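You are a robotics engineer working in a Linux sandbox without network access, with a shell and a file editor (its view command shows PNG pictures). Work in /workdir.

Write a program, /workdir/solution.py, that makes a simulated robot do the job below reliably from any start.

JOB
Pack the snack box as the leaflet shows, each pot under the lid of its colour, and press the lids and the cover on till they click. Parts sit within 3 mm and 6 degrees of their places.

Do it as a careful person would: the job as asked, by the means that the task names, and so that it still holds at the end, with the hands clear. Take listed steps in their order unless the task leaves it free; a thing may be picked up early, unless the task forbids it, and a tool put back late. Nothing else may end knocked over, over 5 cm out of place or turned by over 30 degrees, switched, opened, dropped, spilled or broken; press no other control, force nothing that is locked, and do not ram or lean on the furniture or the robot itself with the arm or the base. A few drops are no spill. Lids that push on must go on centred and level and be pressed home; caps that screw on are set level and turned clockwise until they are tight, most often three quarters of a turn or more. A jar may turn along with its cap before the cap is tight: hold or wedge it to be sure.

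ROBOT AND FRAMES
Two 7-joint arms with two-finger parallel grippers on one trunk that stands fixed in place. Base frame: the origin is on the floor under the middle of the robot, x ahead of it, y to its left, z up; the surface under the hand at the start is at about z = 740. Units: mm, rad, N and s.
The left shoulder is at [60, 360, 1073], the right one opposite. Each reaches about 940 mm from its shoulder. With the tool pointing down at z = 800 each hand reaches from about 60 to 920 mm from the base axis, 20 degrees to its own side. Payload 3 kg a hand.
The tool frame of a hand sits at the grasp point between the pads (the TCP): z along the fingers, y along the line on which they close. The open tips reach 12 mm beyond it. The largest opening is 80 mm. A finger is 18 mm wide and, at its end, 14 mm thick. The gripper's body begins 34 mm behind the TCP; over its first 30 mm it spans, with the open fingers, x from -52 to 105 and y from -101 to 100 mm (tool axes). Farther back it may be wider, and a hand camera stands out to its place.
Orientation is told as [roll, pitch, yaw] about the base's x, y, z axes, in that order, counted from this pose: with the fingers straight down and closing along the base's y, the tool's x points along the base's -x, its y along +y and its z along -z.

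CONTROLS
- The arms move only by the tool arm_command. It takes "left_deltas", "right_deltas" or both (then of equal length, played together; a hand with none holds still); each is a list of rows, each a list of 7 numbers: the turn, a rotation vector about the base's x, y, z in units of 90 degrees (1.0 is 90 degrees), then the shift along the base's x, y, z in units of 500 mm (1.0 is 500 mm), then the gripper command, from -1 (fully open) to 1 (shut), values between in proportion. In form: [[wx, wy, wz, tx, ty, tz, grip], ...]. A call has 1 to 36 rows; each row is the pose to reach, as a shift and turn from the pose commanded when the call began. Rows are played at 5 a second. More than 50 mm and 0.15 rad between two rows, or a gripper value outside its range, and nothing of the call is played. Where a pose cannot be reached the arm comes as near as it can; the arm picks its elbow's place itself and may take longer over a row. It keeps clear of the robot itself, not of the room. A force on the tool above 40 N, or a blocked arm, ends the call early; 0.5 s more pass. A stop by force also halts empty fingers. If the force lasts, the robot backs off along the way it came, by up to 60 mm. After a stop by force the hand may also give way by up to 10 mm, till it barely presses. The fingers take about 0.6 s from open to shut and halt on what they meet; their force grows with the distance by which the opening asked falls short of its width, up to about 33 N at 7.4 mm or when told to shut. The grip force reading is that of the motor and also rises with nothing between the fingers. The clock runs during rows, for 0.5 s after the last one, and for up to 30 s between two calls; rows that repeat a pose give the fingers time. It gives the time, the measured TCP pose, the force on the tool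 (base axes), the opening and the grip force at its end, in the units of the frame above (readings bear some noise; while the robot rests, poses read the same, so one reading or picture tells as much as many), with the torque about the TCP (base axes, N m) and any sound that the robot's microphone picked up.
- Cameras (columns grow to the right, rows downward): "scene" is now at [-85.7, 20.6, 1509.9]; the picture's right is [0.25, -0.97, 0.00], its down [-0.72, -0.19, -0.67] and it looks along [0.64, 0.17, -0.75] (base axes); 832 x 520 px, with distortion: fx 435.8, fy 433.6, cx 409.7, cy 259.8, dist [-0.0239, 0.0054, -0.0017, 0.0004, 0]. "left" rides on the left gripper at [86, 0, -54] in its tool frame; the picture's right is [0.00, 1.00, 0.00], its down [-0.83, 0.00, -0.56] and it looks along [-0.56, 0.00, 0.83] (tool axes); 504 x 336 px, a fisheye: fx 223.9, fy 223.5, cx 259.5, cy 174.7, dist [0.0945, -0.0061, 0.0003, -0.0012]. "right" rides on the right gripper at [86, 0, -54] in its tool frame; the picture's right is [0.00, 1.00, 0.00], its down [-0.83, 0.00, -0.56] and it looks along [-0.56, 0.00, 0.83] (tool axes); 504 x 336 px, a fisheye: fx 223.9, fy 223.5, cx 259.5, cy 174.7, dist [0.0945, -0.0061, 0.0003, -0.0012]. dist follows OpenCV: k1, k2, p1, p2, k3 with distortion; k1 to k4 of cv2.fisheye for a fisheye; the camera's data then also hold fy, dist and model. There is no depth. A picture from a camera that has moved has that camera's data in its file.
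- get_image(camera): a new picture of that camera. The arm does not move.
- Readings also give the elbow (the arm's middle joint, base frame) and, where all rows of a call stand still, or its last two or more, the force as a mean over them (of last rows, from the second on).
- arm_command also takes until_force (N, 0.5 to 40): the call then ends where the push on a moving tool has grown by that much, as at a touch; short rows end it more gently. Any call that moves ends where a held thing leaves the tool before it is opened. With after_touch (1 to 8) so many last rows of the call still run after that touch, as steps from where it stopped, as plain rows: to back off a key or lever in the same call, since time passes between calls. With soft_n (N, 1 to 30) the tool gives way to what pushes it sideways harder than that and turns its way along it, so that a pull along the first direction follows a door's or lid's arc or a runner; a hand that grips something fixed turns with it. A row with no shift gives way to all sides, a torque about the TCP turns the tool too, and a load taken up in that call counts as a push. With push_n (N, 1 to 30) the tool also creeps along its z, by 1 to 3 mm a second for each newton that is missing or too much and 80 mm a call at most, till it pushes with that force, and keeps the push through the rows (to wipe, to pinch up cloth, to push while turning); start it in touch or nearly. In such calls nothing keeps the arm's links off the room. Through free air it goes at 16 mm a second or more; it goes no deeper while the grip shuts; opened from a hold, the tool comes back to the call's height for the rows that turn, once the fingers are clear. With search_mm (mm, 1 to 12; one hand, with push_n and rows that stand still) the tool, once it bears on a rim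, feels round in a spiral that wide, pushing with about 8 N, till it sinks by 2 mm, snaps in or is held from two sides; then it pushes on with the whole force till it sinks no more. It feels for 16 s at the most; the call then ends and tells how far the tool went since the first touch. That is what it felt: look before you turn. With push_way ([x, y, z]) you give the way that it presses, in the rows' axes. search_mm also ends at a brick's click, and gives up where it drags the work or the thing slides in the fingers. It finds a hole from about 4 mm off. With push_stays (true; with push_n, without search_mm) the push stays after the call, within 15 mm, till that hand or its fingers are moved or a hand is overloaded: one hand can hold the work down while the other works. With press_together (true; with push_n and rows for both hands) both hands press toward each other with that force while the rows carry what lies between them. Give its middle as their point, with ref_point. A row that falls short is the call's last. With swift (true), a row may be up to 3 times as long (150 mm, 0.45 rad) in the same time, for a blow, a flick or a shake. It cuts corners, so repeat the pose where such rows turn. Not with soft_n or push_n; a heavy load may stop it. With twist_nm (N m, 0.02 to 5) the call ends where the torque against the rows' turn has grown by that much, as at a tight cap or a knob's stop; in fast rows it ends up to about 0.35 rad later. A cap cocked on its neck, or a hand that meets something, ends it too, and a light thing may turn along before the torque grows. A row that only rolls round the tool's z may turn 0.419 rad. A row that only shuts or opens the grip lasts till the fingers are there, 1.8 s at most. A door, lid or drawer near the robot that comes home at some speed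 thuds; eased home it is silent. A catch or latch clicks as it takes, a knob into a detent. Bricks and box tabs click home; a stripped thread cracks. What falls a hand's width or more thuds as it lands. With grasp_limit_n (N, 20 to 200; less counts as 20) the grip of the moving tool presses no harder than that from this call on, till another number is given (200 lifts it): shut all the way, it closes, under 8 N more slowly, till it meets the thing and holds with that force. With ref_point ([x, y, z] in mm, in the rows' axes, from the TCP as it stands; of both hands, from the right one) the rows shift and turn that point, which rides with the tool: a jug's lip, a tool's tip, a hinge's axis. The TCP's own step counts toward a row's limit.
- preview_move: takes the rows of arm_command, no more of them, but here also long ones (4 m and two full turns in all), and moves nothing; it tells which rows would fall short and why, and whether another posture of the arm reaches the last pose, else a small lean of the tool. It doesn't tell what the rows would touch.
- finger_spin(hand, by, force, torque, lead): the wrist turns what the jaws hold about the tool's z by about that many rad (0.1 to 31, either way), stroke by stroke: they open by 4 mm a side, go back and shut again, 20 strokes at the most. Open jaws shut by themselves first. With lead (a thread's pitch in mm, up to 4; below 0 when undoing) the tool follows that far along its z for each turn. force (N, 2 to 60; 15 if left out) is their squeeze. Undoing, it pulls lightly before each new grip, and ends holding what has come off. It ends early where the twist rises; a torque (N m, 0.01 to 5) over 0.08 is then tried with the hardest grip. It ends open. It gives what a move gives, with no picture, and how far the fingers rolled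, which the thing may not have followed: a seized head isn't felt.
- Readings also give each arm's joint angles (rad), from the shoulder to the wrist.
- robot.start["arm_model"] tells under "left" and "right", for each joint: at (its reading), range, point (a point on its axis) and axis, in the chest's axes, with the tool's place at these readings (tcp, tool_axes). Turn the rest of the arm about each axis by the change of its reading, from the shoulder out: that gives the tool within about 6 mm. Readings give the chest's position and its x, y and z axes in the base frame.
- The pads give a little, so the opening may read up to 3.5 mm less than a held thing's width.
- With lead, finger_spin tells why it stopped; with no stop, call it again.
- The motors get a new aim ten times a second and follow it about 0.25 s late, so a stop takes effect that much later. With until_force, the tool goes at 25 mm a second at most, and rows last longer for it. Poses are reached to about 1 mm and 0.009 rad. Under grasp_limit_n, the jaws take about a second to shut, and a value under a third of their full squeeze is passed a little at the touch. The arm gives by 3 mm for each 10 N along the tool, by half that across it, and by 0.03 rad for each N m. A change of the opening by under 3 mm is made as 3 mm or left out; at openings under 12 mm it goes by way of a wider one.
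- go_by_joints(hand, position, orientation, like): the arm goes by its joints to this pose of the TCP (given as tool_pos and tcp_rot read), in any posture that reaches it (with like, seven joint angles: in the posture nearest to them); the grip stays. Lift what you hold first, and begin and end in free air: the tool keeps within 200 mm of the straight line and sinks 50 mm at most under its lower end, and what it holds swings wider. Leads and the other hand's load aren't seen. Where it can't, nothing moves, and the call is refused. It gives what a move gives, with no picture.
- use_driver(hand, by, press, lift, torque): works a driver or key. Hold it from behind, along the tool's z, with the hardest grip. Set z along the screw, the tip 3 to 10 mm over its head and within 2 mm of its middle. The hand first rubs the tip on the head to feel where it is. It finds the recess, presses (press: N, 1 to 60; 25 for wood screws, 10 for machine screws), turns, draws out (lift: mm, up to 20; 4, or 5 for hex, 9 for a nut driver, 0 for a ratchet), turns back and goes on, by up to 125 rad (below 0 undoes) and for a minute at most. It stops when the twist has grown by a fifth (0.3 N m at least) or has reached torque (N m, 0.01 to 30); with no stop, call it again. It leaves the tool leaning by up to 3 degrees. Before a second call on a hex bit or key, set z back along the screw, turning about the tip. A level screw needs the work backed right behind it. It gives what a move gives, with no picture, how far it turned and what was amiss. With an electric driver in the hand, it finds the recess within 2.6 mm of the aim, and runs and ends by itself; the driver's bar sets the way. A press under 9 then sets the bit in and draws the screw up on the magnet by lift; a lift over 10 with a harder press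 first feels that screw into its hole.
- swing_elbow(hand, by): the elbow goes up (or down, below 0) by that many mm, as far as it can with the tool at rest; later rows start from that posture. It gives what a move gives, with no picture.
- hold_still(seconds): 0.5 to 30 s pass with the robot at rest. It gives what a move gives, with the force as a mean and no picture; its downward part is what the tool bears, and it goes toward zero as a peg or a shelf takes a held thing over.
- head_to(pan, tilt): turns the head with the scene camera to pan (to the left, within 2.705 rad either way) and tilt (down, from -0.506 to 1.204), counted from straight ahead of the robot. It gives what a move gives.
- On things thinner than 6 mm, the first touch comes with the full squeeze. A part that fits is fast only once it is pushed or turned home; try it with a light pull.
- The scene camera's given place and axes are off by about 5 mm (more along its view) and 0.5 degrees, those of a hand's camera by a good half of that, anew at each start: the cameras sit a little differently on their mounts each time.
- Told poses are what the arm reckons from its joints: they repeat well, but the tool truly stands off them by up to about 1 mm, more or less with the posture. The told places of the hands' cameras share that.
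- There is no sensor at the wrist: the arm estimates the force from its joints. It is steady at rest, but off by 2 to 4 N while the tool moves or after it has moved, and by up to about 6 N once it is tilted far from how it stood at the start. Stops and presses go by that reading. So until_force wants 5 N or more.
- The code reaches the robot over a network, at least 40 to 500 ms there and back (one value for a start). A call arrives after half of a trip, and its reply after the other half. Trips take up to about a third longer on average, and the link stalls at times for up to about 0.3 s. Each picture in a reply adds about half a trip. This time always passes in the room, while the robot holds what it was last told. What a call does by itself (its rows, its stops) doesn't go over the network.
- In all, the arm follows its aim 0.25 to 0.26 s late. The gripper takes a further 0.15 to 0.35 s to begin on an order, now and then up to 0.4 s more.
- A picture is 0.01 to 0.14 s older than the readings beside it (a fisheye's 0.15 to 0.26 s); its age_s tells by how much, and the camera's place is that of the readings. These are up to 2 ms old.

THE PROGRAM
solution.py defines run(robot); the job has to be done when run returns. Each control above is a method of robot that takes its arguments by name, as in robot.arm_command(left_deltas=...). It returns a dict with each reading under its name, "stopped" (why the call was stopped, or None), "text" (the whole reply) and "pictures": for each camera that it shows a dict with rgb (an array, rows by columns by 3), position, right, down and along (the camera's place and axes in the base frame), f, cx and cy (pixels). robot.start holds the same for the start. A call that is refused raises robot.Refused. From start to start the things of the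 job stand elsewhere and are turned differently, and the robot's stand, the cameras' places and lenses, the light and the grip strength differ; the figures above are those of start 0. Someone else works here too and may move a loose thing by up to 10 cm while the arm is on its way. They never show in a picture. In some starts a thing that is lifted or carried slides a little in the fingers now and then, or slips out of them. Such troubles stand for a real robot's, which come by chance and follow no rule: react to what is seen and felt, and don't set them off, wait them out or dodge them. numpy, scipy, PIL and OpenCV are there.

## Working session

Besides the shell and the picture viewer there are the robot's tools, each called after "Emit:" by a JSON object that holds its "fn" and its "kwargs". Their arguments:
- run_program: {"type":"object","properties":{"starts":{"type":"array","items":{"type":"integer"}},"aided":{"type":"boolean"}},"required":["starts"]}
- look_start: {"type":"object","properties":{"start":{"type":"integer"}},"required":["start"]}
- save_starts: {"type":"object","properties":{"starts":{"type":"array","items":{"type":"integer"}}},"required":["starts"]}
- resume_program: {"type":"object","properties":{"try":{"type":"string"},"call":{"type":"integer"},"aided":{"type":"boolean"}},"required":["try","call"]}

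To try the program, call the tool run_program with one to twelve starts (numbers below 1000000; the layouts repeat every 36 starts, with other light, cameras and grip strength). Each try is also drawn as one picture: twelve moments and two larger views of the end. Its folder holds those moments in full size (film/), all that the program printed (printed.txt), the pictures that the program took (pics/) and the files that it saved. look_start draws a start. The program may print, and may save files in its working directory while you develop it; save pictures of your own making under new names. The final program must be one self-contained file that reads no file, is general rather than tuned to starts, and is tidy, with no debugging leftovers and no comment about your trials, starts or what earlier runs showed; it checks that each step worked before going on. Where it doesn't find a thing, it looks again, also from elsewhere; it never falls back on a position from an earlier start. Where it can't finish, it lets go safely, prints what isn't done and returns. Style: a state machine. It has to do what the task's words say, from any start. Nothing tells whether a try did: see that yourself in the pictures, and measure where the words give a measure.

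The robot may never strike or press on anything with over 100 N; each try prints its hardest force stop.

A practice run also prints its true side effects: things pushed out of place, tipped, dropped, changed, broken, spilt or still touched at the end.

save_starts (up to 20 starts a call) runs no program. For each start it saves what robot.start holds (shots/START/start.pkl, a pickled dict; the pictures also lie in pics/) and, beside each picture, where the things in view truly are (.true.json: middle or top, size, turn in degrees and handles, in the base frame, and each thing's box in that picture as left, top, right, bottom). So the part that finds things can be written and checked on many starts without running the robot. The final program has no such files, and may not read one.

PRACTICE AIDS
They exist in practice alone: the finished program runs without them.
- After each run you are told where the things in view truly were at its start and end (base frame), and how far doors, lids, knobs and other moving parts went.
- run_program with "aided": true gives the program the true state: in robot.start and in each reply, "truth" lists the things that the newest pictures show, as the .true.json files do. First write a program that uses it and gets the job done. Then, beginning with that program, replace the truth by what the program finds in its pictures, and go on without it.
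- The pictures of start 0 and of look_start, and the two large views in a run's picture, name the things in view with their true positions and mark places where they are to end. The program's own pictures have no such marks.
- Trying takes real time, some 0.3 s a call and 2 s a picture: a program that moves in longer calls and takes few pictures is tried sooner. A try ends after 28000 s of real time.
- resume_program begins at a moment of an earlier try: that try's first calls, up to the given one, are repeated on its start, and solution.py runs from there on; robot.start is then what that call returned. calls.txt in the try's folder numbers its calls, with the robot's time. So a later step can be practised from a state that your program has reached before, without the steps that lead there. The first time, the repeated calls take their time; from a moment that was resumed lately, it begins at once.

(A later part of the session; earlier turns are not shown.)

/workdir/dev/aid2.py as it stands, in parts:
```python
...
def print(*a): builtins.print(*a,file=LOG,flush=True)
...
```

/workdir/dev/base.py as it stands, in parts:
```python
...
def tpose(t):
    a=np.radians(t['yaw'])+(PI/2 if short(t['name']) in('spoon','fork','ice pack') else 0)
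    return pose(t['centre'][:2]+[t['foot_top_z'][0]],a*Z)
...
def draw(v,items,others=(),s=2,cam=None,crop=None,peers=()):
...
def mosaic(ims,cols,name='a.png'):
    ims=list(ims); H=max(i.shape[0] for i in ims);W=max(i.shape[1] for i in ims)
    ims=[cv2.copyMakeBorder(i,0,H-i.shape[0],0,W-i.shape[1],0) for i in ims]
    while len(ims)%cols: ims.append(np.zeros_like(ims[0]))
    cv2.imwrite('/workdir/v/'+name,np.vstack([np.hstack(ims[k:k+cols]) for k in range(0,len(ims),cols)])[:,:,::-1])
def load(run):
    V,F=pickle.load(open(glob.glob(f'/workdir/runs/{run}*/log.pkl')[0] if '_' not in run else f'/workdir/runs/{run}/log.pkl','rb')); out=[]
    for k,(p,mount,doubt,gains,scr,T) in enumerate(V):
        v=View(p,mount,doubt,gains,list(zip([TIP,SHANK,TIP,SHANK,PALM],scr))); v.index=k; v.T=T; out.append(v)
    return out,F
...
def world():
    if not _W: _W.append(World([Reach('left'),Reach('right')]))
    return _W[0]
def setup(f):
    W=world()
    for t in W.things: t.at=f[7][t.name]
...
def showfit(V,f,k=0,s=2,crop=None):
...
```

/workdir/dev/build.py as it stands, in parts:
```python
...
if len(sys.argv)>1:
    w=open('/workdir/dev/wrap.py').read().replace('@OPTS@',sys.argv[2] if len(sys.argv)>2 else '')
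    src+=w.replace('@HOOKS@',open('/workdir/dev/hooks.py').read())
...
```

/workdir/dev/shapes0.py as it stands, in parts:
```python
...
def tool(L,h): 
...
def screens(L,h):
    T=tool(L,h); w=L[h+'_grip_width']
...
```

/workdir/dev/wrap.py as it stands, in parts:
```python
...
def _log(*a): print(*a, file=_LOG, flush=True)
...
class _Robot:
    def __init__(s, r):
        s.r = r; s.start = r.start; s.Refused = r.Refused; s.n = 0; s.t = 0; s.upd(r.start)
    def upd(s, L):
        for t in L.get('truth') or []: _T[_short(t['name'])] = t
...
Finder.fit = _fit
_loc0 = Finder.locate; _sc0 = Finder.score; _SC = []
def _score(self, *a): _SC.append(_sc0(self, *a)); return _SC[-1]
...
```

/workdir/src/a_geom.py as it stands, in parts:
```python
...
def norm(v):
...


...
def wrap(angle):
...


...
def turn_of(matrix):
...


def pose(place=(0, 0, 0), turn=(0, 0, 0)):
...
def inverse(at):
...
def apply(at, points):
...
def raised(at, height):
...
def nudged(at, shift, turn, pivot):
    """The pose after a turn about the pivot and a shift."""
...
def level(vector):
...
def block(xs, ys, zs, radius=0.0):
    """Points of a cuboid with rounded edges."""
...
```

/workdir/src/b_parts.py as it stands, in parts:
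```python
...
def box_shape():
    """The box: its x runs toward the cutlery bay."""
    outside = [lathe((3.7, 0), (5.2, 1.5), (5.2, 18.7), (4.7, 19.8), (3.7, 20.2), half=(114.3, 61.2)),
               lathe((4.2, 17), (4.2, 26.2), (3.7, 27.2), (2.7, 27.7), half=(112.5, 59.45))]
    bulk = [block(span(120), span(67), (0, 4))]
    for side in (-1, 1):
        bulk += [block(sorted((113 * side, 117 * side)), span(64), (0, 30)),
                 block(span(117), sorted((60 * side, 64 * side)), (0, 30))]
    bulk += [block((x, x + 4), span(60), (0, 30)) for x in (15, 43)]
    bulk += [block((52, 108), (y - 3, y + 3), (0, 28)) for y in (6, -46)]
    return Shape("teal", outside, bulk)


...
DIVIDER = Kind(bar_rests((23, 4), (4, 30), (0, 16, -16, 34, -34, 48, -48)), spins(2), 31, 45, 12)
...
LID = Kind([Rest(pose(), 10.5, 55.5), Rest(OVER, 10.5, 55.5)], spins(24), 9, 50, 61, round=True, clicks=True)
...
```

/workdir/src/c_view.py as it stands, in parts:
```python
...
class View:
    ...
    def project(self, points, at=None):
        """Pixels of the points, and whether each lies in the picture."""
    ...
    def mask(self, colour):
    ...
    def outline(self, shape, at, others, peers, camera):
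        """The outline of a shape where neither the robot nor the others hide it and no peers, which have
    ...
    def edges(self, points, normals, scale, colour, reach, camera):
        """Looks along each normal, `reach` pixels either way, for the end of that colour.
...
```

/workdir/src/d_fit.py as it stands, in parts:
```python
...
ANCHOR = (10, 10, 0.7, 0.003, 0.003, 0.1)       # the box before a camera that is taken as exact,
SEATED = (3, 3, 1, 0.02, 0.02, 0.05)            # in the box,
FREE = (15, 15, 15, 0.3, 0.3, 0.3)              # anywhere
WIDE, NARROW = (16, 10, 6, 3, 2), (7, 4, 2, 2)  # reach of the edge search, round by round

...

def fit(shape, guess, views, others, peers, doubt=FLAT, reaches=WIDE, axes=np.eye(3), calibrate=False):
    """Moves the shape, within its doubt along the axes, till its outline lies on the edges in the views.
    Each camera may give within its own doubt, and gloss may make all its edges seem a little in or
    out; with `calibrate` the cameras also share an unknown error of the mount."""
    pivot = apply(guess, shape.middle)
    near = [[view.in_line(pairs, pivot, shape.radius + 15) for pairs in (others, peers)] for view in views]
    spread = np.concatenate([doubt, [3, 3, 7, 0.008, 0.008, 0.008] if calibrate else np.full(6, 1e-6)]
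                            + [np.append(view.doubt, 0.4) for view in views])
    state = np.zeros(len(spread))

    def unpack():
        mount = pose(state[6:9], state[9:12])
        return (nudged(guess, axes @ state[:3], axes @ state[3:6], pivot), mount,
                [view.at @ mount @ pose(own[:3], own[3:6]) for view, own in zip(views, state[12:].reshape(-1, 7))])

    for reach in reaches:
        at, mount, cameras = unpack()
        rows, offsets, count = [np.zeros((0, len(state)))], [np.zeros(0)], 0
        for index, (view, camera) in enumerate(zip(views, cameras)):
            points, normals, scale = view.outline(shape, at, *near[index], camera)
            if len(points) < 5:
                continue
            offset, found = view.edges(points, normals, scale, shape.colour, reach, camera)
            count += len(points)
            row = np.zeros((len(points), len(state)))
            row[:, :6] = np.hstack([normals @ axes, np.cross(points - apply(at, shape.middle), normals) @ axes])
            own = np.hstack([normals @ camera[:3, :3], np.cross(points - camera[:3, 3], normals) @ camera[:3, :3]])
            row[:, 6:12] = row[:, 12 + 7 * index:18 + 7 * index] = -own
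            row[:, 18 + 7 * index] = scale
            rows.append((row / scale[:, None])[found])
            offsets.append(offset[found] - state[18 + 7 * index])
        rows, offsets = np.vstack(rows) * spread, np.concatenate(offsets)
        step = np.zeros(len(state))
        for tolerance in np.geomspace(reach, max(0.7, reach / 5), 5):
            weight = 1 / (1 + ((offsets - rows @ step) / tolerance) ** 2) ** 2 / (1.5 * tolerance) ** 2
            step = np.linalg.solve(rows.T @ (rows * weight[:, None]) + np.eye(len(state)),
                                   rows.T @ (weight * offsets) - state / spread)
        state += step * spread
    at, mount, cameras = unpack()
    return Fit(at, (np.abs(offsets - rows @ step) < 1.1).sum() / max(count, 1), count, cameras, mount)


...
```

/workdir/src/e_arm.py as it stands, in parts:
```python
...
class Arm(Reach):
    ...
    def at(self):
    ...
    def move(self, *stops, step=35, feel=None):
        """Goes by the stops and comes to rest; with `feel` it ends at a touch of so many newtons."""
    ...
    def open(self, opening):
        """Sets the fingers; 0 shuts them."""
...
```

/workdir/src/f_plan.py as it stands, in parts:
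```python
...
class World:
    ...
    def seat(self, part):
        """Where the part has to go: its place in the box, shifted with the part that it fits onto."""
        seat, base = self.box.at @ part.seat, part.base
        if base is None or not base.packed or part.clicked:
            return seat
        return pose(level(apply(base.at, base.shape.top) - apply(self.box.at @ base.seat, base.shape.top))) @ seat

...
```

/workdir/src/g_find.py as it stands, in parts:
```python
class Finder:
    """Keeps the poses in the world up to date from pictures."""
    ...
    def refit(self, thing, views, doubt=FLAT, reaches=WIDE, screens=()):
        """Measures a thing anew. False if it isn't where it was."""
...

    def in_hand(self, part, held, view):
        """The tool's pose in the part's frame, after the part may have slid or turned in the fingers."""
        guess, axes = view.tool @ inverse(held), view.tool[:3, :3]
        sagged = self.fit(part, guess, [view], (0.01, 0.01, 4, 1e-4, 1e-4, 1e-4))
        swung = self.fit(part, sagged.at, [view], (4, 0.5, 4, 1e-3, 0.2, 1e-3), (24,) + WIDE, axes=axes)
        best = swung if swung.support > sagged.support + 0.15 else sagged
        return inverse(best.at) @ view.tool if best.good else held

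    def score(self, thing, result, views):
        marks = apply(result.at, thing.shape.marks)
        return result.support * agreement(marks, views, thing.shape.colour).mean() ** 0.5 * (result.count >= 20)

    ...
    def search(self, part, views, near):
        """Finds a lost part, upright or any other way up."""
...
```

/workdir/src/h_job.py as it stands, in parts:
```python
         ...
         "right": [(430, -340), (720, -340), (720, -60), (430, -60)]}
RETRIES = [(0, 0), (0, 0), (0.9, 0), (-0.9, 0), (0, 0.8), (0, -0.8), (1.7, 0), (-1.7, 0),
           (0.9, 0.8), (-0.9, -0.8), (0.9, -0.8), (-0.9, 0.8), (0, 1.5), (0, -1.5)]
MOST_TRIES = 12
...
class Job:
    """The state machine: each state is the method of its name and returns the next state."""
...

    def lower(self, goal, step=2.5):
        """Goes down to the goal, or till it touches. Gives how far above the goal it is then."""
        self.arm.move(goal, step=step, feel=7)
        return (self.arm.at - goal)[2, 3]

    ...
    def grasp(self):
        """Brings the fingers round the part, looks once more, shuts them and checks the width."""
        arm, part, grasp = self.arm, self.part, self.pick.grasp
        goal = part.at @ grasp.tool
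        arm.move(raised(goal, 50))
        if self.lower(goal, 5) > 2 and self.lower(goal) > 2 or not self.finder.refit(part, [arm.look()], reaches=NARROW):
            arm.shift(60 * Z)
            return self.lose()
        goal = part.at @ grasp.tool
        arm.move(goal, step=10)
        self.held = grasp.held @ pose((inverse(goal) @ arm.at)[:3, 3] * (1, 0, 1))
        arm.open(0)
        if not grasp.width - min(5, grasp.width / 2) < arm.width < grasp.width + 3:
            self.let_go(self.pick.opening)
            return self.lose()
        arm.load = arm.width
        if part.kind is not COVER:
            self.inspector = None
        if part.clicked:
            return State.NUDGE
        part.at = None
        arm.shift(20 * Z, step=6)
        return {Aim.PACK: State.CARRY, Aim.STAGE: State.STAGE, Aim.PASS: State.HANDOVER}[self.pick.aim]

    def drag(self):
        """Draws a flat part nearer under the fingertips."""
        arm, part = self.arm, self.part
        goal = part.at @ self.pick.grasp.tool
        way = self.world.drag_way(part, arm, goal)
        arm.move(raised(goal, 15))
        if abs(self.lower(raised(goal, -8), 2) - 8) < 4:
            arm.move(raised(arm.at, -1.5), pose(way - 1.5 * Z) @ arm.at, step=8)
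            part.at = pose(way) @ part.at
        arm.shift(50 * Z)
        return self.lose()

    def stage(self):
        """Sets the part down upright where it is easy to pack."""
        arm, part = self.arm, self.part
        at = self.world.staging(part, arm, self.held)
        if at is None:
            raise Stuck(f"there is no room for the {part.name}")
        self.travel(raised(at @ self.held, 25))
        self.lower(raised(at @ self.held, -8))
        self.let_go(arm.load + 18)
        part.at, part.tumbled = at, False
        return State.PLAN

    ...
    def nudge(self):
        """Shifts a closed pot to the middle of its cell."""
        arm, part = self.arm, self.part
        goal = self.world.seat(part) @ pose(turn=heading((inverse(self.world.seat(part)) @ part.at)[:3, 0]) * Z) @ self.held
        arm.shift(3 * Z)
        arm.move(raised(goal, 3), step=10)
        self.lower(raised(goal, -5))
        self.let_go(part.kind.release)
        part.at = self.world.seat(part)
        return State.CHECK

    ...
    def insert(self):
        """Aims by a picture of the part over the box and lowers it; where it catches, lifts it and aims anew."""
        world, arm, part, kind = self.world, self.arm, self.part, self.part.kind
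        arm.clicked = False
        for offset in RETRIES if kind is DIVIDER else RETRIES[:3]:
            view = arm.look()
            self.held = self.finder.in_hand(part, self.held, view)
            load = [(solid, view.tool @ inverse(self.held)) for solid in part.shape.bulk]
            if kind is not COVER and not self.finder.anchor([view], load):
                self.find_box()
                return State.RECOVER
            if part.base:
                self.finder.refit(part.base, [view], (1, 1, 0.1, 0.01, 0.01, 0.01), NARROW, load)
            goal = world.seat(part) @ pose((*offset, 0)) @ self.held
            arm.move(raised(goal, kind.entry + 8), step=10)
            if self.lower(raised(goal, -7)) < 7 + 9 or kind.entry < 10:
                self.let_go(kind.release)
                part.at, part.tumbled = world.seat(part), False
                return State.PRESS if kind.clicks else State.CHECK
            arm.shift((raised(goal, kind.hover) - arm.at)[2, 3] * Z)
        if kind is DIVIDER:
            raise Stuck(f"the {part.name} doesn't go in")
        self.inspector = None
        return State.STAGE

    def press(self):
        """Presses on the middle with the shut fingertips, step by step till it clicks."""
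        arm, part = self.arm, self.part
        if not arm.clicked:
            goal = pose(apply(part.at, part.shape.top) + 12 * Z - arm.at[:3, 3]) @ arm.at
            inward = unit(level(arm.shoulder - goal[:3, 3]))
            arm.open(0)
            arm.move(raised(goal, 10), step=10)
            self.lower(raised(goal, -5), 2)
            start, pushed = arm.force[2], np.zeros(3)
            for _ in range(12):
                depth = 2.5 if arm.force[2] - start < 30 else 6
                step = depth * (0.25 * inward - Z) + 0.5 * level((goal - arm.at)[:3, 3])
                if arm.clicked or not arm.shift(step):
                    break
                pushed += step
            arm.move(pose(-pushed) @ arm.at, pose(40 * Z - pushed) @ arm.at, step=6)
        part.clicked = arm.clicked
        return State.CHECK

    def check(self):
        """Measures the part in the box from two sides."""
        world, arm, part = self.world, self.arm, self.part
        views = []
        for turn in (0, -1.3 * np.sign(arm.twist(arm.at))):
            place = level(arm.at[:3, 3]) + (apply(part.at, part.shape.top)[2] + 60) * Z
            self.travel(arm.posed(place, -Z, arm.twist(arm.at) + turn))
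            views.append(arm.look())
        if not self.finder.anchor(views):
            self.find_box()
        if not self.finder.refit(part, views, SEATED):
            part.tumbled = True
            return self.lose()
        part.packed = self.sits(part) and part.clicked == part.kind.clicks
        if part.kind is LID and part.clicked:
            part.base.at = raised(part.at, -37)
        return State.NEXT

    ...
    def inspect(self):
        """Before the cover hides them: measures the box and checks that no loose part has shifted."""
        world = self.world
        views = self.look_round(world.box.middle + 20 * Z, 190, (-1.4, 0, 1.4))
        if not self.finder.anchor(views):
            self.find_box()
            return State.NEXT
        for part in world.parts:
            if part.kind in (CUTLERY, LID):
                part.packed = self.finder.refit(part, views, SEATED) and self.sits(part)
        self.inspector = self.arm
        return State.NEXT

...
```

```bash
cd /workdir && python3 - <<'E'
def sub(p,a,b,n=1):
    s=open(p).read(); assert s.count(a)>=1,(p,a); s=s.replace(a,b) if n==0 else s.replace(a,b,n); open(p,'w').write(s)
sub('src/d_fit.py','''SEATED = (3, 3, 1, 0.02, 0.02, 0.05)            # in the box,
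FREE = (15, 15, 15, 0.3, 0.3, 0.3)              # anywhere
''','''SEATED = (3, 3, 0.2, 0.02, 0.02, 0.05)          # on its seat,
PERCHED = (3, 3, 3, 0.1, 0.1, 0.05)             # caught above its seat,
HELD = (1.5, 0.5, 2.5, 0.001, 0.03, 0.005)      # in the fingers, along the tool's axes,
SWUNG = (4, 0.5, 4, 0.001, 0.2, 0.005)          # turned in the fingers,
FREE = (15, 15, 15, 0.3, 0.3, 0.3)              # anywhere
''')
s=open('src/g_find.py').read()
a=s.index('    def in_hand'); b=s.index('    def score')
s=s[:a]+'''    def either(self, thing, guess, views, usual, unusual, **options):
        """Fits a thing as it usually lies, unless an unusual pose fits clearly better."""
        first = self.fit(thing, guess, views, usual, **options)
        second = self.fit(thing, first.at, views, unusual, (24,) + WIDE, **options)
        return second if second.support > first.support + 0.15 else first

    def in_hand(self, part, held, view):
        """The tool's pose in the part's frame, after the part may have slid or turned in the fingers."""
        result = self.either(part, view.tool @ inverse(held), [view], HELD, SWUNG, axes=view.tool[:3, :3])
        return inverse(result.at) @ view.tool if result.good else held

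    def in_box(self, part, views):
        """Measures a part that has been set into the box. False if it isn't there."""
        guess = part.at.copy()
        guess[2, 3] = self.world.seat(part)[2, 3]
        result = self.either(part, guess, views, SEATED, PERCHED)
        if result.good:
            part.at = result.at
        return result.good

'''+s[b:]
open('src/g_find.py','w').write(s)
sub('src/f_plan.py','''        return pose(level(apply(base.at, base.shape.top) - apply(self.box.at @ base.seat, base.shape.top))) @ seat''',
'''        shift = level(apply(base.at, base.shape.top) - apply(self.box.at @ base.seat, base.shape.top))
        return pose(shift / 2 if part.kind is DIVIDER else shift) @ seat''')
sub('src/b_parts.py','''    bulk += [block((52, 108)''','''    bulk += [block(xs, ys, (0, 27)) for side in (-1, 1) for a, b in (sorted((3.7 * side, 6 * side)),)
             for xs, ys in (((-113, -109), (a, b)), ((11, 15), (a, b)),
                            ((a - 49, b - 49), (-60, -56)), ((a - 49, b - 49), (56, 60)))] * 0
    bulk += [block((52, 108)''') if 0 else None
p='src/h_job.py'
sub(p,'''    def lower(self, goal, step=2.5):
        """Goes down to the goal, or till it touches. Gives how far above the goal it is then."""
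        self.arm.move(goal, step=step, feel=7)''','''    def lower(self, goal, beyond=0, step=2.5):
        """Goes down to the goal and beyond, or till it touches. Gives how far above the goal it is then."""
        self.arm.move(raised(goal, -beyond), step=step, feel=7)''')
sub(p,'self.lower(goal, 5) > 2','self.lower(goal, step=5) > 2')
sub(p,'abs(self.lower(raised(goal, -8), 2) - 8) < 4','abs(self.lower(goal, 8, step=2)) < 4')
sub(p,'self.lower(raised(at @ self.held, -8))','self.lower(at @ self.held, 8)')
sub(p,'self.lower(raised(goal, -5))','self.lower(goal, 5)')
sub(p,'self.lower(raised(goal, -7)) < 7 + 9','self.lower(goal, 7) < 9')
sub(p,'self.lower(raised(goal, -5), 2)','self.lower(goal, 5, step=2)')
sub(p,'''            if part.base:
                self.finder.refit(part.base''','''            if kind is LID:
                self.finder.refit(part.base''')
sub(p,'if not self.finder.refit(part, views, SEATED):','if not self.finder.in_box(part, views):')
sub(p,'self.finder.refit(part, views, SEATED) and','self.finder.in_box(part, views) and')
sub(p,'''RETRIES = [(0, 0), (0, 0), (0.9, 0), (-0.9, 0), (0, 0.8), (0, -0.8), (1.7, 0), (-1.7, 0),
           (0.9, 0.8), (-0.9, -0.8), (0.9, -0.8), (-0.9, 0.8), (0, 1.5), (0, -1.5)]''',
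'''RETRIES = [(0, 0), (0, 0)] + sorted(itertools.product(np.arange(-3, 4) * 0.8, np.arange(-2, 3) * 0.7),
                                    key=lambda offset: norm(np.multiply(offset, (1, 1.3))))[1:27]''')
p='dev/wrap.py'
sub(p,"s.upd(r.start)\n","s.upd(r.start); s.pecks = 0\n")
sub(p,'''_loc0 = Finder.locate''','''_low0 = Job.lower
def _lower(self, goal, beyond=0, step=2.5):
    h = _low0(self, goal, beyond, step); _log('  LOW %.1f' % h); return h
Job.lower = _lower
_loc0 = Finder.locate''')
E
: > dev/hooks.py; python3 dev/build.py dev
cat > dev/sum.py <<'E'
import sys,glob,re
for d in sorted(sum((glob.glob(f'/workdir/runs/{a}*') for a in sys.argv[1:]),[])):
    out=[];cur=None
    for l in open(d+'/log.txt'):
        w=l.split()
        if l[0]!=' ' and w and w[0].isupper() and '#' in l:
            name=''.join(x[0] for x in w[1:-3]) if len(w)>5 else w[1][:3]
            if name!=cur: out.append('\n  '+name+':'); cur=name
            if w[0] not in('NEXT','APPROACH','PLAN','CARRY'): out.append(w[0][:3].lower())
        elif l.startswith('  pick'): out.append(w[1][:2]+w[2][0]+(w[4] if w[4]!='lean0' else ''))
        elif l.startswith('  LOW'): out.append('%.0f'%float(w[1]))
        elif l.startswith('  RESULT'): out.append(('' if 'True' in l else 'BAD ')+l[l.index('seen')+5:].strip().replace(' true ','').replace(' yaw 0','').replace(' tilt 0',''))
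        elif l.startswith('  INSPECT'):
            if 'False' in l: out.append(l.strip())
        elif l.startswith('    #'):
            if 'snap' in l: out.append('snap@'+re.search(r'F \[\S+ \S+ (\S+)\]',l).group(1))
            if 'STOP' in l and 'changed b' not in l: out.append('STOP'+w[0]+'('+l.split('STOP')[1][8:32].strip()+')')
            for k in ('thud','fall short','crack'):
                if k in l: out.append(k.upper()+w[0])
        elif l.startswith('   locate') and (cur!='wd' or 'False' in l): out.append('loc'+w[-1]+('+' if 'True' in l else '-'))
        elif l.startswith(('   REF','Trace','real')) or 'Error' in l: out.append(l.strip()[:100])
    print(d.split('/')[-1],' '.join(out))
E
```

```text
1747 lines
```

Emit:
{"fn": "run_program", "kwargs": {"starts": [2,6], "aided": true}}

```text
start 2: the program ran to its end; ended at 349 s after 188 calls; force stops 0; side effects: none; picture: runs/015_start2/film.png
truly, at the start (base frame, mm): teal snack box middle [489.0, 33.0, 757.0], turned -154.0 degrees; white divider middle [680.0, 67.0, 759.0], turned -103.0 degrees; yellow divider middle [723.0, 57.0, 759.0], turned -103.0 degrees; ice pack middle [782.0, 398.0, 763.0], turned -171.0 degrees; green toddler spoon middle [772.0, 176.0, 746.0], turned 64.0 degrees; orange toddler fork middle [713.0, 436.0, 746.0], turned 4.0 degrees; red snack pot middle [474.0, -235.0, 762.0], turned 170.0 degrees; green snack pot middle [643.0, -384.0, 762.0], turned -165.0 degrees; yellow snack pot middle [843.0, -284.0, 762.0], turned 42.0 degrees; purple snack pot middle [558.0, -238.0, 762.0], turned 5.0 degrees; red pot lid middle [641.0, -267.0, 745.0], turned -153.0 degrees; green pot lid middle [756.0, -64.0, 745.0], turned -140.0 degrees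; yellow pot lid middle [726.0, -160.0, 745.0], turned -154.0 degrees; purple pot lid middle [490.0, -327.0, 745.0], turned -45.0 degrees; snack box cover middle [534.0, 300.0, 776.0], turned -135.0 degrees; small drainer middle [701.0, 62.0, 746.0], turned -103.0 degrees
truly, at the end (base frame, mm): teal snack box middle [490.0, 34.0, 757.0], turned -154.0 degrees; white divider middle [534.0, 56.0, 759.0], turned -154.0 degrees; yellow divider middle [403.0, 143.0, 755.0], turned -135.0 degrees; ice pack middle [782.0, 398.0, 763.0], turned -171.0 degrees; green toddler spoon middle [772.0, 176.0, 746.0], turned 64.0 degrees; orange toddler fork middle [713.0, 436.0, 746.0], turned 4.0 degrees; red snack pot middle [474.0, -235.0, 762.0], turned 170.0 degrees; green snack pot middle [643.0, -384.0, 762.0], turned -165.0 degrees; yellow snack pot middle [843.0, -284.0, 762.0], turned 42.0 degrees; purple snack pot middle [558.0, -238.0, 762.0], turned 5.0 degrees; red pot lid middle [641.0, -267.0, 745.0], turned -153.0 degrees; green pot lid middle [756.0, -64.0, 745.0], turned -140.0 degrees; yellow pot lid middle [726.0, -160.0, 745.0], turned -154.0 degrees; purple pot lid middle [490.0, -327.0, 745.0], turned -45.0 degrees; snack box cover middle [534.0, 300.0, 776.0], turned -135.0 degrees
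Giving up: the yellow divider doesn't go in
Not done: yellow divider, ice pack, spoon, fork, red pot, green pot, yellow pot, purple pot, red lid, green lid, yellow lid, purple lid, cover

start 6: the program ran to its end; ended at 313 s after 188 calls; force stops 0; side effects: none; picture: runs/015_start6/film.png
truly, at the start (base frame, mm): teal snack box middle [488.0, 22.0, 757.0], turned -98.0 degrees; white divider middle [654.0, 3.0, 759.0], turned -85.0 degrees; yellow divider middle [697.0, 7.0, 759.0], turned -85.0 degrees; ice pack middle [727.0, 232.0, 763.0], turned 100.0 degrees; green toddler spoon middle [667.0, 330.0, 746.0], turned -23.0 degrees; orange toddler fork middle [657.0, 109.0, 746.0], turned 95.0 degrees; red snack pot middle [535.0, -181.0, 762.0], turned -155.0 degrees; green snack pot middle [356.0, -253.0, 762.0], turned 1.0 degrees; yellow snack pot middle [571.0, -322.0, 762.0], turned -166.0 degrees; purple snack pot middle [661.0, -168.0, 762.0], turned -31.0 degrees; red pot lid middle [680.0, -355.0, 745.0], turned 103.0 degrees; green pot lid middle [789.0, -100.0, 745.0], turned 147.0 degrees; yellow pot lid middle [824.0, -298.0, 745.0], turned -40.0 degrees; purple pot lid middle [437.0, -273.0, 745.0], turned -94.0 degrees; snack box cover middle [480.0, 326.0, 776.0], turned -43.0 degrees; small drainer middle [676.0, 5.0, 746.0], turned -85.0 degrees
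truly, at the end (base frame, mm): teal snack box middle [490.0, 21.0, 757.0], turned -98.0 degrees; white divider middle [496.0, 69.0, 759.0], turned -98.0 degrees; yellow divider middle [399.0, 175.0, 755.0], turned -89.0 degrees; ice pack middle [727.0, 232.0, 763.0], turned 100.0 degrees; green toddler spoon middle [667.0, 330.0, 746.0], turned -23.0 degrees; orange toddler fork middle [657.0, 109.0, 746.0], turned 95.0 degrees; red snack pot middle [535.0, -181.0, 762.0], turned -155.0 degrees; green snack pot middle [356.0, -253.0, 762.0], turned 1.0 degrees; yellow snack pot middle [571.0, -322.0, 762.0], turned -166.0 degrees; purple snack pot middle [661.0, -168.0, 762.0], turned -31.0 degrees; red pot lid middle [680.0, -355.0, 745.0], turned 103.0 degrees; green pot lid middle [789.0, -100.0, 745.0], turned 147.0 degrees; yellow pot lid middle [824.0, -298.0, 745.0], turned -40.0 degrees; purple pot lid middle [437.0, -273.0, 745.0], turned -94.0 degrees; snack box cover middle [480.0, 326.0, 776.0], turned -43.0 degrees
Giving up: the yellow divider doesn't go in
Not done: yellow divider, ice pack, spoon, fork, red pot, green pot, yellow pot, purple pot, red lid, green lid, yellow lid, purple lid, cover
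```

```bash
cd /workdir; python3 dev/sum.py 015
```

```text
015_start2 
  wd: sur PAl gra -0 ins -0 che [-0.5 0.2 0.5][0.2 0.4 0.0] 
  yd: PAl gra 0 ins 29 28 28 27 19 26 19 25 17 25 25 25 27 26 26 26 16 26 26 26 26 26 26 26 27 27 27 27 fin 28 real 338 cpu 12
015_start6 
  wd: sur PAl gra 0 ins -1 che [-0.6 -0.0 0.0][-0.4 -0.9 0.0] 
  yd: PAl gra 0 ins 32 20 32 19 31 32 32 31 18 32 17 17 32 32 32 32 32 16 32 33 32 32 33 17 32 32 32 32 fin 39 real 305 cpu 13
```

```bash
cd /workdir && cat > dev/t3.py <<'E'
exec(open('/workdir/dev/base.py').read())
import re
for run in ('015_start2','015_start6'):
    V,F=load(run); L=open(f'/workdir/runs/{run}/log.txt').read(); L=L[L.index('INSERT yellow'):]
    lows=[float(x) for x in re.findall(r'LOW (\S+)',L)]
    fs=[f for f in F if f[0]=='yellow divider' and len(f[1])==1 and f[2][2,3]>770]
    for k,(f,g) in enumerate(zip(fs[::2],fs[1::2])):
        if k>15: break
        v=V[f[1][0]]; tool=v.screens[4][1]; r=g if g[4]>f[4]+.15 else f; o=inverse(tool)@r[3]
        print(k,np.round(RETRIES[k],1),'low',lows[k],'s%.2f/%.2f'%(f[4],g[4]),o[:3,3].round(1),'p %.1f'%np.degrees(np.arcsin(o[2,0]*np.sign(o[0,0]))),'truez %.1f'%(tool[2,3]-v.T['yellow divider']['centre'][2]+15),v.T['yellow divider']['tilt'],v.T['white divider']['tilt'], (inverse(tpose(v.T['box']))@tpose(v.T['white divider']))[:2,3].round(1))
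E
python3 dev/t3.py; awk '/INSERT yellow/{f=1} f' runs/015_start6/log.txt | grep "#" | sed -n 2,12p | cut -c1-130
```

```text
0 [0 0] low 28.6 s0.91/0.88 [-17.    0.   27.3] p -0.1 truez 26.3 0 0 [-48.8   0.4]
1 [0 0] low 28.1 s0.91/0.85 [-17.4   0.   28.1] p -0.1 truez 26.7 0 0 [-48.8   0.4]
2 [-0.8  0. ] low 27.7 s0.86/0.86 [-17.8  -0.   28.7] p -0.0 truez 26.6 0 0 [-48.8   0.4]
3 [0.8 0. ] low 26.6 s0.86/0.86 [-18.1  -0.1  29.4] p 0.0 truez 26.8 0 0 [-48.8   0.4]
4 [ 0.  -0.7] low 19.1 s0.84/0.82 [-18.3  -0.1  29.7] p 0.0 truez 26.8 0 0 [-48.8   0.4]
5 [0.  0.7] low 25.9 s0.86/0.84 [-18.5  -0.1  30.1] p -0.0 truez 27.2 0 0 [-48.8   0.4]
6 [-0.8 -0.7] low 19.0 s0.84/0.82 [-18.7  -0.1  30.6] p 0.0 truez 26.9 0 0 [-48.8   0.4]
7 [-0.8  0.7] low 25.3 s0.88/0.84 [-19.1  -0.2  30.8] p -0.1 truez 26.6 1 0 [-49.2  -0.5]
8 [ 0.8 -0.7] low 17.4 s0.84/0.85 [-19.2  -0.2  31. ] p -0.1 truez 26.8 0 0 [-49.2  -0.5]
9 [0.8 0.7] low 25.3 s0.81/0.84 [-19.4  -0.2  31.2] p -0.1 truez 26.9 1 0 [-49.2  -0.5]
10 [-1.6  0. ] low 25.3 s0.82/0.84 [-19.4  -0.2  31.2] p -0.1 truez 26.5 0 0 [-49.2  -0.5]
11 [1.6 0. ] low 24.6 s0.84/0.80 [-19.5  -0.2  31.6] p -0.2 truez 26.6 0 0 [-49.2  -0.5]
12 [ 0.  -1.4] low 26.9 s0.80/0.82 [-19.5  -0.2  31.6] p -0.3 truez 27.1 1 0 [-49.2  -0.5]
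13 [0.  1.4] low 26.4 s0.85/0.91 [-19.1  -0.2  32.3] p -0.6 truez 29.1 2 0 [-49.2  -0.5]
14 [-1.6 -0.7] low 26.0 s0.87/0.89 [-19.1  -0.2  32.6] p -0.9 truez 28.7 2 0 [-49.2  -0.5]
15 [-1.6  0.7] low 26.2 s0.81/0.82 [-19.   -0.2  32.5] p -0.9 truez 28.0 2 0 [-49.2  -0.5]
0 [0 0] low 31.6 s0.81/0.84 [-15.5   0.3  28.1] p 0.6 truez 31.0 5 0 [-49.4  -0.9]
1 [0 0] low 20.3 s0.84/0.82 [-15.6   0.4  28.5] p 0.8 truez 30.6 5 0 [-48.4  -0.7]
2 [-0.8  0. ] low 31.6 s0.84/0.82 [-15.8   0.4  28.7] p 1.0 truez 31.2 5 0 [-48.4  -0.7]
3 [0.8 0. ] low 19.1 s0.84/0.83 [-15.9   0.4  28.7] p 1.1 truez 31.2 6 0 [-48.4  -0.7]
4 [ 0.  -0.7] low 31.3 s0.84/0.82 [-16.1   0.5  28.9] p 1.2 truez 31.5 6 0 [-48.4  -0.7]
5 [0.  0.7] low 31.5 s0.84/0.82 [-16.2   0.5  28.9] p 1.4 truez 30.8 6 0 [-48.4  -0.7]
6 [-0.8 -0.7] low 31.6 s0.83/0.83 [-16.3   0.5  29. ] p 1.4 truez 31.3 6 0 [-48.4  -0.7]
7 [-0.8  0.7] low 31.4 s0.83/0.83 [-16.4   0.5  29.2] p 1.6 truez 31.0 6 0 [-48.4  -0.7]
8 [ 0.8 -0.7] low 17.7 s0.82/0.80 [-16.5   0.5  29.2] p 1.8 truez 30.7 7 0 [-48.4  -0.7]
9 [0.8 0.7] low 31.8 s0.82/0.80 [-16.7   0.5  29.2] p 1.9 truez 31.4 7 0 [-48.4  -0.7]
10 [-1.6  0. ] low 17.4 s0.83/0.80 [-16.8   0.5  29.2] p 2.0 truez 31.6 7 0 [-48.4  -0.7]
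11 [1.6 0. ] low 17.2 s0.80/0.79 [-16.9   0.5  29. ] p 2.1 truez 31.2 8 0 [-48.4  -0.7]
12 [ 0.  -1.4] low 32.0 s0.82/0.80 [-17.    0.5  29. ] p 2.3 truez 30.9 8 0 [-48.5   0.3]
13 [0.  1.4] low 32.0 s0.80/0.80 [-17.    0.5  29. ] p 2.4 truez 31.1 8 0 [-48.5   0.3]
14 [-1.6 -0.7] low 32.1 s0.82/0.82 [-17.    0.5  28.9] p 2.4 truez 31.8 8 0 [-48.5   0.3]
15 [-1.6  0.7] low 31.7 s0.82/0.82 [-17.    0.5  28.9] p 2.5 truez 30.8 8 0 [-48.5   0.3]
    #73 l 3 d [0.5 -0.7 -3.8] -> [479.9 72.1 811.8] F [-0.8 -4.4 -0.3] w 3.2  
    #74 l 21 d [0.1 0.0 -46.1] -> [481.2 72.2 804.1] F [-0.2 -3.8 -1.9] w 3.2 STOP row 6  the force on the tool changed b {'stoppe
    #75 l 4 d [0.0 0.0 13.4] -> [480.0 72.1 818.2] F [-1.1 -2.9 -1.0] w 3.2  
    #77 l 3 d [-0.6 -0.2 -5.7] -> [480.0 71.8 811.9] F [-0.5 -3.2 0.2] w 3.2  
    #78 l 21 d [0.1 0.0 -46.0] -> [479.9 71.5 793.3] F [-3.4 -3.0 1.1] w 3.2 STOP row 10 the force on the tool changed b {'stopped
    #79 l 5 d [0.0 0.0 24.7] -> [479.8 71.8 818.2] F [-0.6 -2.6 -0.6] w 3.2  
    #81 l 3 d [-0.5 0.4 -5.8] -> [478.8 72.0 811.8] F [-1.4 -2.6 -0.1] w 3.2  
    #82 l 21 d [0.1 -0.0 -45.9] -> [479.5 72.0 804.8] F [0.3 -3.5 -0.6] w 3.2 STOP row 6  the force on the tool changed b {'stoppe
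    #83 l 4 d [0.0 0.0 13.4] -> [479.8 71.9 818.1] F [-1.9 -3.4 0.1] w 3.2  
    #85 l 3 d [1.3 -0.2 -5.8] -> [480.6 71.9 812.2] F [-1.1 -3.3 1.3] w 3.2  
    #86 l 21 d [0.1 -0.0 -46.0] -> [480.4 71.9 792.5] F [-0.6 0.9 3.2] w 3.2 STOP row 11 the force on the tool changed b {'stopped
```

```bash
cd /workdir && cat > dev/t3.py <<'E'
exec(open('/workdir/dev/base.py').read())
ims=[]
for run in ('015_start6','015_start2'):
    V,F=load(run)
    fs=[f for f in F if f[0]=='yellow divider' and len(f[1])==1 and f[2][2,3]>770]
    f=fs[0]; v=V[f[1][0]]; tool=v.screens[4][1]; W,t=setup(f)
    for p in (-0.09,0,0.09):
      for dz in (0,4):
        g=nudged(f[2],-dz*Z,p*tool[:3,1],tool[:3,3]); r=Finder(W).fit(t,g,[v],SWUNG,axes=tool[:3,:3]); o=inverse(tool)@r.at
        print(run,p,dz,'s%.2f'%r.support,r.count,o[:3,3].round(1),'p %.1f'%np.degrees(np.arcsin(o[2,0]*np.sign(o[0,0]))))
    ims.append(draw(v,[(t.shape,f[3])],s=4)[500:1344,850:1230])
    g=[g for g in F if g[0]=='yellow divider' and len(g[1])==1 and g[2][2,3]<770][-1]
    ims.append(showfit(V,g,0,4)[500:1344,850:1230])
mosaic(ims,4)
E
python3 dev/t3.py
```

```text
015_start6 -0.09 0 s0.84 61 [-16.6   0.3  25.7] p 5.4
015_start6 -0.09 4 s0.83 60 [-17.2   0.3  28.5] p 3.7
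015_start6 0 0 s0.84 61 [-16.4   0.3  26.8] p 3.9
015_start6 0 4 s0.91 54 [-14.    0.3  31.6] p -4.5
015_start6 0.09 0 s0.89 57 [-13.    0.3  30.4] p -5.2
015_start6 0.09 4 s0.93 55 [-14.    0.3  31.6] p -4.5
015_start2 -0.09 0 s0.74 57 [-18.8  -0.1  26.4] p 4.1
015_start2 -0.09 4 s0.86 57 [-18.3  -0.1  30. ] p -0.4
015_start2 0 0 s0.88 56 [-17.9  -0.1  28.6] p 0.2
015_start2 0 4 s0.86 57 [-18.1  -0.1  30.8] p -1.3
015_start2 0.09 0 s0.85 60 [-17.4  -0.   28.9] p -1.1
015_start2 0.09 4 s0.83 54 [-18.2  -0.2  31.5] p -1.8
```

View /workdir/v/a.png

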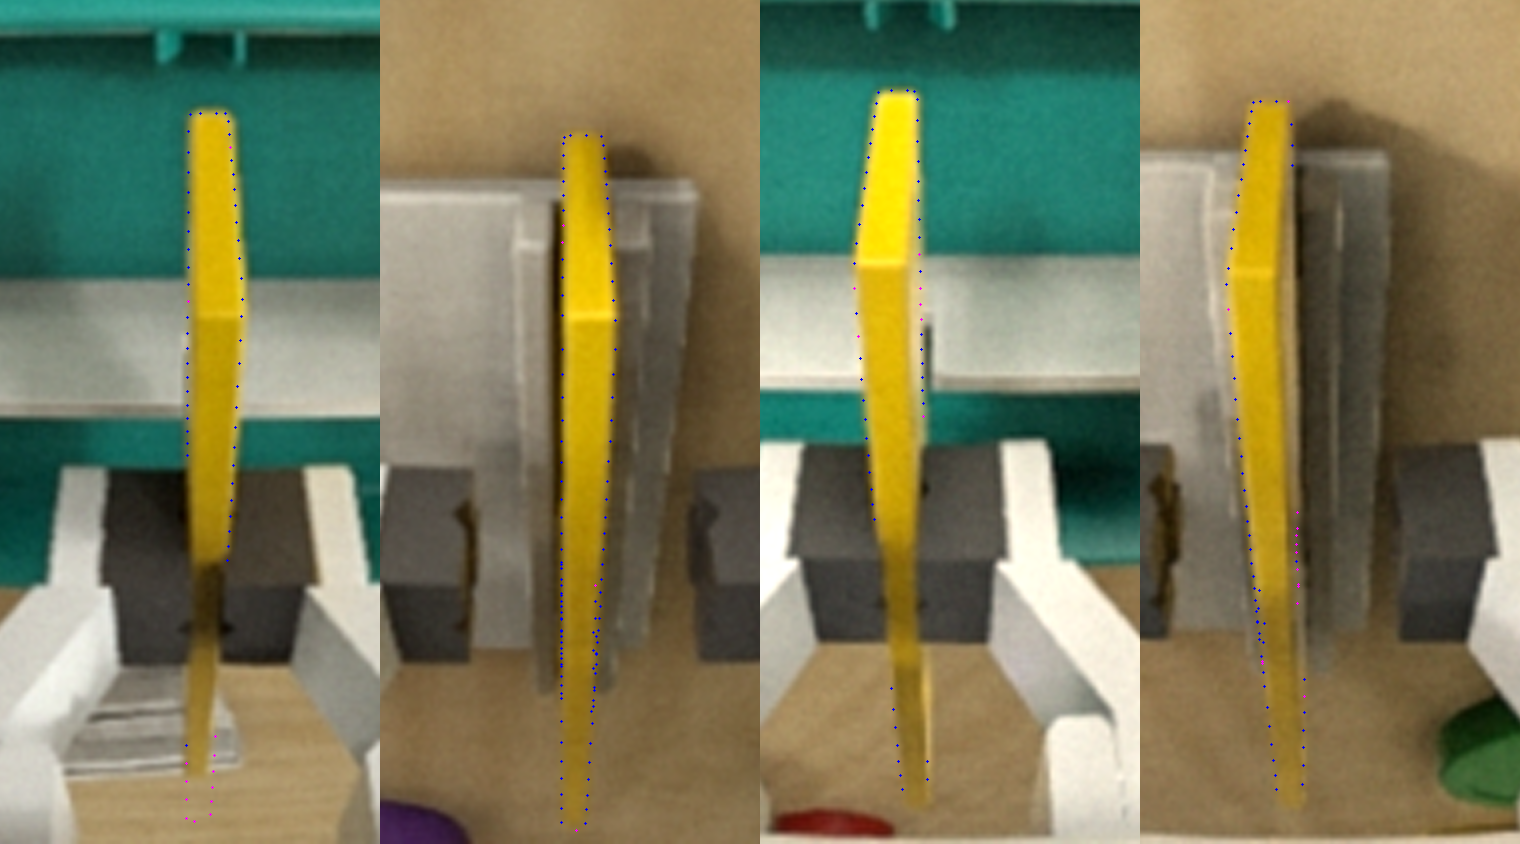

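```bash
cd /workdir && cat > dev/ed.py <<'E'
def sub(p,a,b):
    p='/workdir/'+p; s=open(p).read(); assert s.count(a)==1,(p,a,s.count(a)); open(p,'w').write(s.replace(a,b))
def between(p,a,b,new):
    p='/workdir/'+p; s=open(p).read(); i=s.index(a); j=s.index(b,i+1); open(p,'w').write(s[:i]+new+s[j:])
E
python3 - <<'E'
exec(open('/workdir/dev/ed.py').read())
p='src/d_fit.py'
sub(p,"axes=np.eye(3), calibrate=False):","axes=np.eye(3), calibrate=False, most=np.inf):")
sub(p,'''out; with `calibrate` the cameras also share an unknown error of the mount."""''','''out; with `calibrate` the cameras also share an unknown error of the mount. No straight edge counts
    for more than `most` points."""''')
sub(p,"rows, offsets, count = [np.zeros((0, len(state)))], [np.zeros(0)], 0","rows, offsets, shares, count, total = [np.zeros((0, len(state)))], [[]], [[]], 0, 1e-9")
sub(p,"            count += len(points)\n","            share = np.minimum(1, most / (normals @ normals.T > 0.9).sum(1))\n            count, total = count + len(points), total + share.sum()\n")
sub(p,"        rows, offsets = np.vstack(rows) * spread, np.concatenate(offsets)","            shares.append(share[found])\n        rows, offsets, shares = np.vstack(rows) * spread, np.concatenate(offsets), np.concatenate(shares)")
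sub(p,"weight = 1 / (1 +","weight = shares / (1 +")
sub(p,"(np.abs(offsets - rows @ step) < 1.1).sum() / max(count, 1)","shares[np.abs(offsets - rows @ step) < 1.1].sum() / total")
E
cat > dev/t3.py <<'E'
exec(open('/workdir/dev/base.py').read())
for run in ('015_start2','015_start6','014_start2','013_start2','013_start6'):
    V,F=load(run)
    for name in ('white divider','yellow divider'):
        fs=[f for f in F if f[0]==name and len(f[1])==1 and f[2][2,3]>770][::2]
        for k,f in enumerate(fs[:14]):
            v=V[f[1][0]]; W,t=setup(f); tool=v.screens[4][1]
            if k==0: h0=inverse(f[2])@tool
            if k not in (0,2,13): continue
            s=''
            for d,R in (((1.5,.5,.5,1e-3,.005,.005),NARROW),((1.5,.5,4,1e-3,.005,.005),WIDE),((3,.5,4,1e-3,.08,.005),(24,)+WIDE)):
                r=Finder(W).fit(t,tool@inverse(h0),[v],d,R,axes=tool[:3,:3],most=5); o=inverse(tool)@r.at; o0=inverse(h0)
                s+=' | s%.2f %s p %.1f'%(r.support,(o-o0)[:3,3].round(1),np.degrees(turn_of(o@inverse(o0))[1]))
            T=v.T.get(name); print(run[1:],name[0],k,s,'T %.1f'%(tool[2,3]-T['centre'][2]+15-h0[2,3]),T['tilt'])
E
python3 dev/t3.py
```

```text
15_start2 w 0  | s1.00 [-0.9 -0.   0. ] p 0.0 | s0.99 [-0.9 -0.  -0.1] p 0.0 | s1.00 [-1.  -0.   0.1] p 0.1 T 0.7 0
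15_start2 y 0  | s0.89 [-0.4  0.  -0. ] p 0.0 | s0.91 [-0.4  0.  -0.1] p 0.0 | s0.88 [-0.7 -0.   0.4] p -0.1 T -0.3 0
15_start2 y 2  | s0.85 [-0.4 -0.  -0. ] p 0.0 | s0.85 [-0.3 -0.  -0.1] p 0.0 | s0.86 [-0.7 -0.   0.4] p -0.1 T 0.0 0
15_start2 y 13  | s0.79 [-0.1 -0.   0. ] p -0.0 | s0.80 [-0.2 -0.   0.3] p -0.0 | s0.78 [-0.5 -0.1  0.5] p -0.3 T 2.5 2
15_start6 w 0  | s0.99 [0.6 0.2 0.1] p 0.0 | s0.98 [0.4 0.2 0.6] p 0.0 | s0.98 [ 0.9  0.2 -0.1] p 0.5 T -0.0 0
15_start6 y 0  | s0.55 [0.5 0.2 0. ] p -0.0 | s0.83 [0.7 0.3 2.4] p -0.0 | s0.81 [1.  0.3 1.1] p -1.0 T 4.7 5
15_start6 y 2  | s0.54 [0.4 0.2 0. ] p -0.0 | s0.83 [0.7 0.3 2.4] p -0.0 | s0.81 [1.  0.3 1.1] p -0.9 T 4.9 5
15_start6 y 13  | s0.54 [0.5 0.2 0. ] p -0.0 | s0.81 [0.7 0.3 2.2] p -0.0 | s0.80 [1.1 0.3 0.9] p -0.7 T 4.8 8
14_start2 w 0  | s1.00 [0.3 0.1 0.1] p 0.0 | s0.99 [0.2 0.  0.4] p 0.0 | s1.00 [0.4 0.1 0.3] p 0.2 T 0.4 0
14_start2 w 2  | s0.71 [-0.3 -0.   0. ] p 0.0 | s0.64 [-0.4 -0.   0.6] p 0.0 | s0.99 [ 1.  -0.1  0.6] p 4.5 T -1.1 1
14_start2 y 0  | s0.93 [-0.6  0.  -0. ] p 0.0 | s0.90 [-0.5  0.  -0.3] p 0.0 | s0.92 [-0.9  0.   0.4] p -0.1 T 0.5 0
14_start2 y 2  | s0.88 [-1. -0. -0.] p 0.0 | s0.84 [-0.6  0.  -1. ] p 0.0 | s0.90 [-1. -0. -0.] p 0.4 T -0.7 0
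14_start2 y 13  | s0.91 [-1.2 -0.  -0.1] p 0.0 | s0.96 [-0.6  0.  -1.3] p 0.0 | s0.95 [-0.9  0.  -0.2] p 0.8 T -1.2 1
13_start2 w 0  | s0.89 [-0.1  0.1  0.1] p -0.0 | s0.86 [-0.3  0.1  0.8] p -0.0 | s0.94 [-0.4  0.1  2.3] p 0.8 T 2.9 0
13_start2 w 2  | s0.89 [-0.1  0.1  0.1] p -0.0 | s0.88 [-0.3  0.1  0.8] p -0.0 | s0.96 [-0.4  0.1  2.2] p 1.0 T 3.6 1
13_start2 w 13  | s0.92 [-0.2  0.2  0.1] p 0.0 | s0.93 [-0.6  0.1  2.1] p 0.0 | s1.00 [-0.6  0.1  2.6] p 0.8 T 3.5 0
13_start2 y 0  | s0.83 [-0.3  0.   0. ] p 0.0 | s0.85 [-0.3  0.  -0. ] p 0.0 | s0.85 [-0.5 -0.   0.5] p 0.1 T -0.1 0
13_start2 y 2  | s0.85 [-0.3 -0.   0. ] p 0.0 | s0.86 [-0.3 -0.  -0. ] p 0.0 | s0.89 [-0.5 -0.   0.5] p 0.1 T 0.3 0
13_start2 y 13  | s0.94 [-0.3  0.   0. ] p 0.0 | s0.91 [-0.3  0.  -0. ] p 0.0 | s0.92 [-0.6 -0.   0.5] p 0.1 T 0.3 0
13_start6 w 0  | s0.98 [0.8 0.1 0.1] p 0.0 | s0.99 [0.7 0.1 0.4] p -0.0 | s0.99 [ 1.   0.1 -0. ] p 0.2 T 0.5 1
13_start6 w 2  | s0.98 [0.8 0.1 0.1] p 0.0 | s0.98 [0.6 0.1 0.7] p 0.0 | s0.98 [1.1 0.1 0. ] p 0.6 T -0.0 0
13_start6 w 13  | s0.90 [0.8 0.1 0. ] p 0.0 | s0.99 [0.3 0.1 1.6] p 0.0 | s0.99 [1.2 0.1 0.3] p 1.3 T 0.2 1
13_start6 y 0  | s0.96 [0.7 0.2 0.1] p 0.0 | s0.97 [0.4 0.2 0.7] p -0.0 | s0.97 [0.5 0.2 0.7] p 0.1 T 0.2 0
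13_start6 y 2  | s0.89 [0.7 0.2 0.1] p -0.0 | s0.98 [0.2 0.2 1.2] p 0.0 | s0.96 [0.5 0.2 0.9] p 0.3 T 0.7 0
13_start6 y 13  | s0.97 [0.6 0.2 0.1] p 0.0 | s0.98 [0.2 0.2 1. ] p -0.0 | s0.97 [0.5 0.2 0.7] p 0.2 T 0.0 0
```

```bash
cd /workdir && cat > dev/t3.py <<'E'
exec(open('/workdir/dev/base.py').read())
V,F=load('015_start6')
f=[f for f in F if f[0]=='yellow divider' and len(f[1])==1 and f[2][2,3]>770][0]; v=V[f[1][0]]; W,t=setup(f)
P,N,sc=v.outline(t.shape,f[2],[],[],v.at); uv=v.project(P)[0]; k=np.argsort(-uv[:,1])[:8]
for r in (24,16): print(np.c_[uv[k],*v.edges(P[k],N[k],sc[k],'yellow',r,v.at)].round(1).tolist())
print(v.mask('yellow')[285:335:2,259:266].max(1).round(1))
E
python3 dev/t3.py
```

```text
[[261.8, 332.1, -12.4, 1.0], [258.3, 330.7, 0.3, 0.0], [264.4, 330.3, 0.5, 0.0], [258.3, 327.4, 1.5, 0.0], [264.6, 327.0, -2.4, 0.0], [258.3, 323.8, -0.9, 0.0], [264.9, 323.4, 0.5, 0.0], [258.3, 319.9, -1.1, 0.0]]
[[261.8, 332.1, -12.4, 1.0], [258.3, 330.7, 0.3, 0.0], [264.4, 330.3, 0.5, 0.0], [258.3, 327.4, 1.5, 0.0], [264.6, 327.0, -2.4, 0.0], [258.3, 323.8, -0.9, 0.0], [264.9, 323.4, 0.5, 0.0], [258.3, 319.9, -1.1, 0.0]]
[1.  1.  1.  1.  1.  1.  1.  1.  0.9 0.9 0.9 0.9 0.8 0.7 0.7 0.4 0.2 0.
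 0.  0.  0.  0.  0.  0.  0. ]
```

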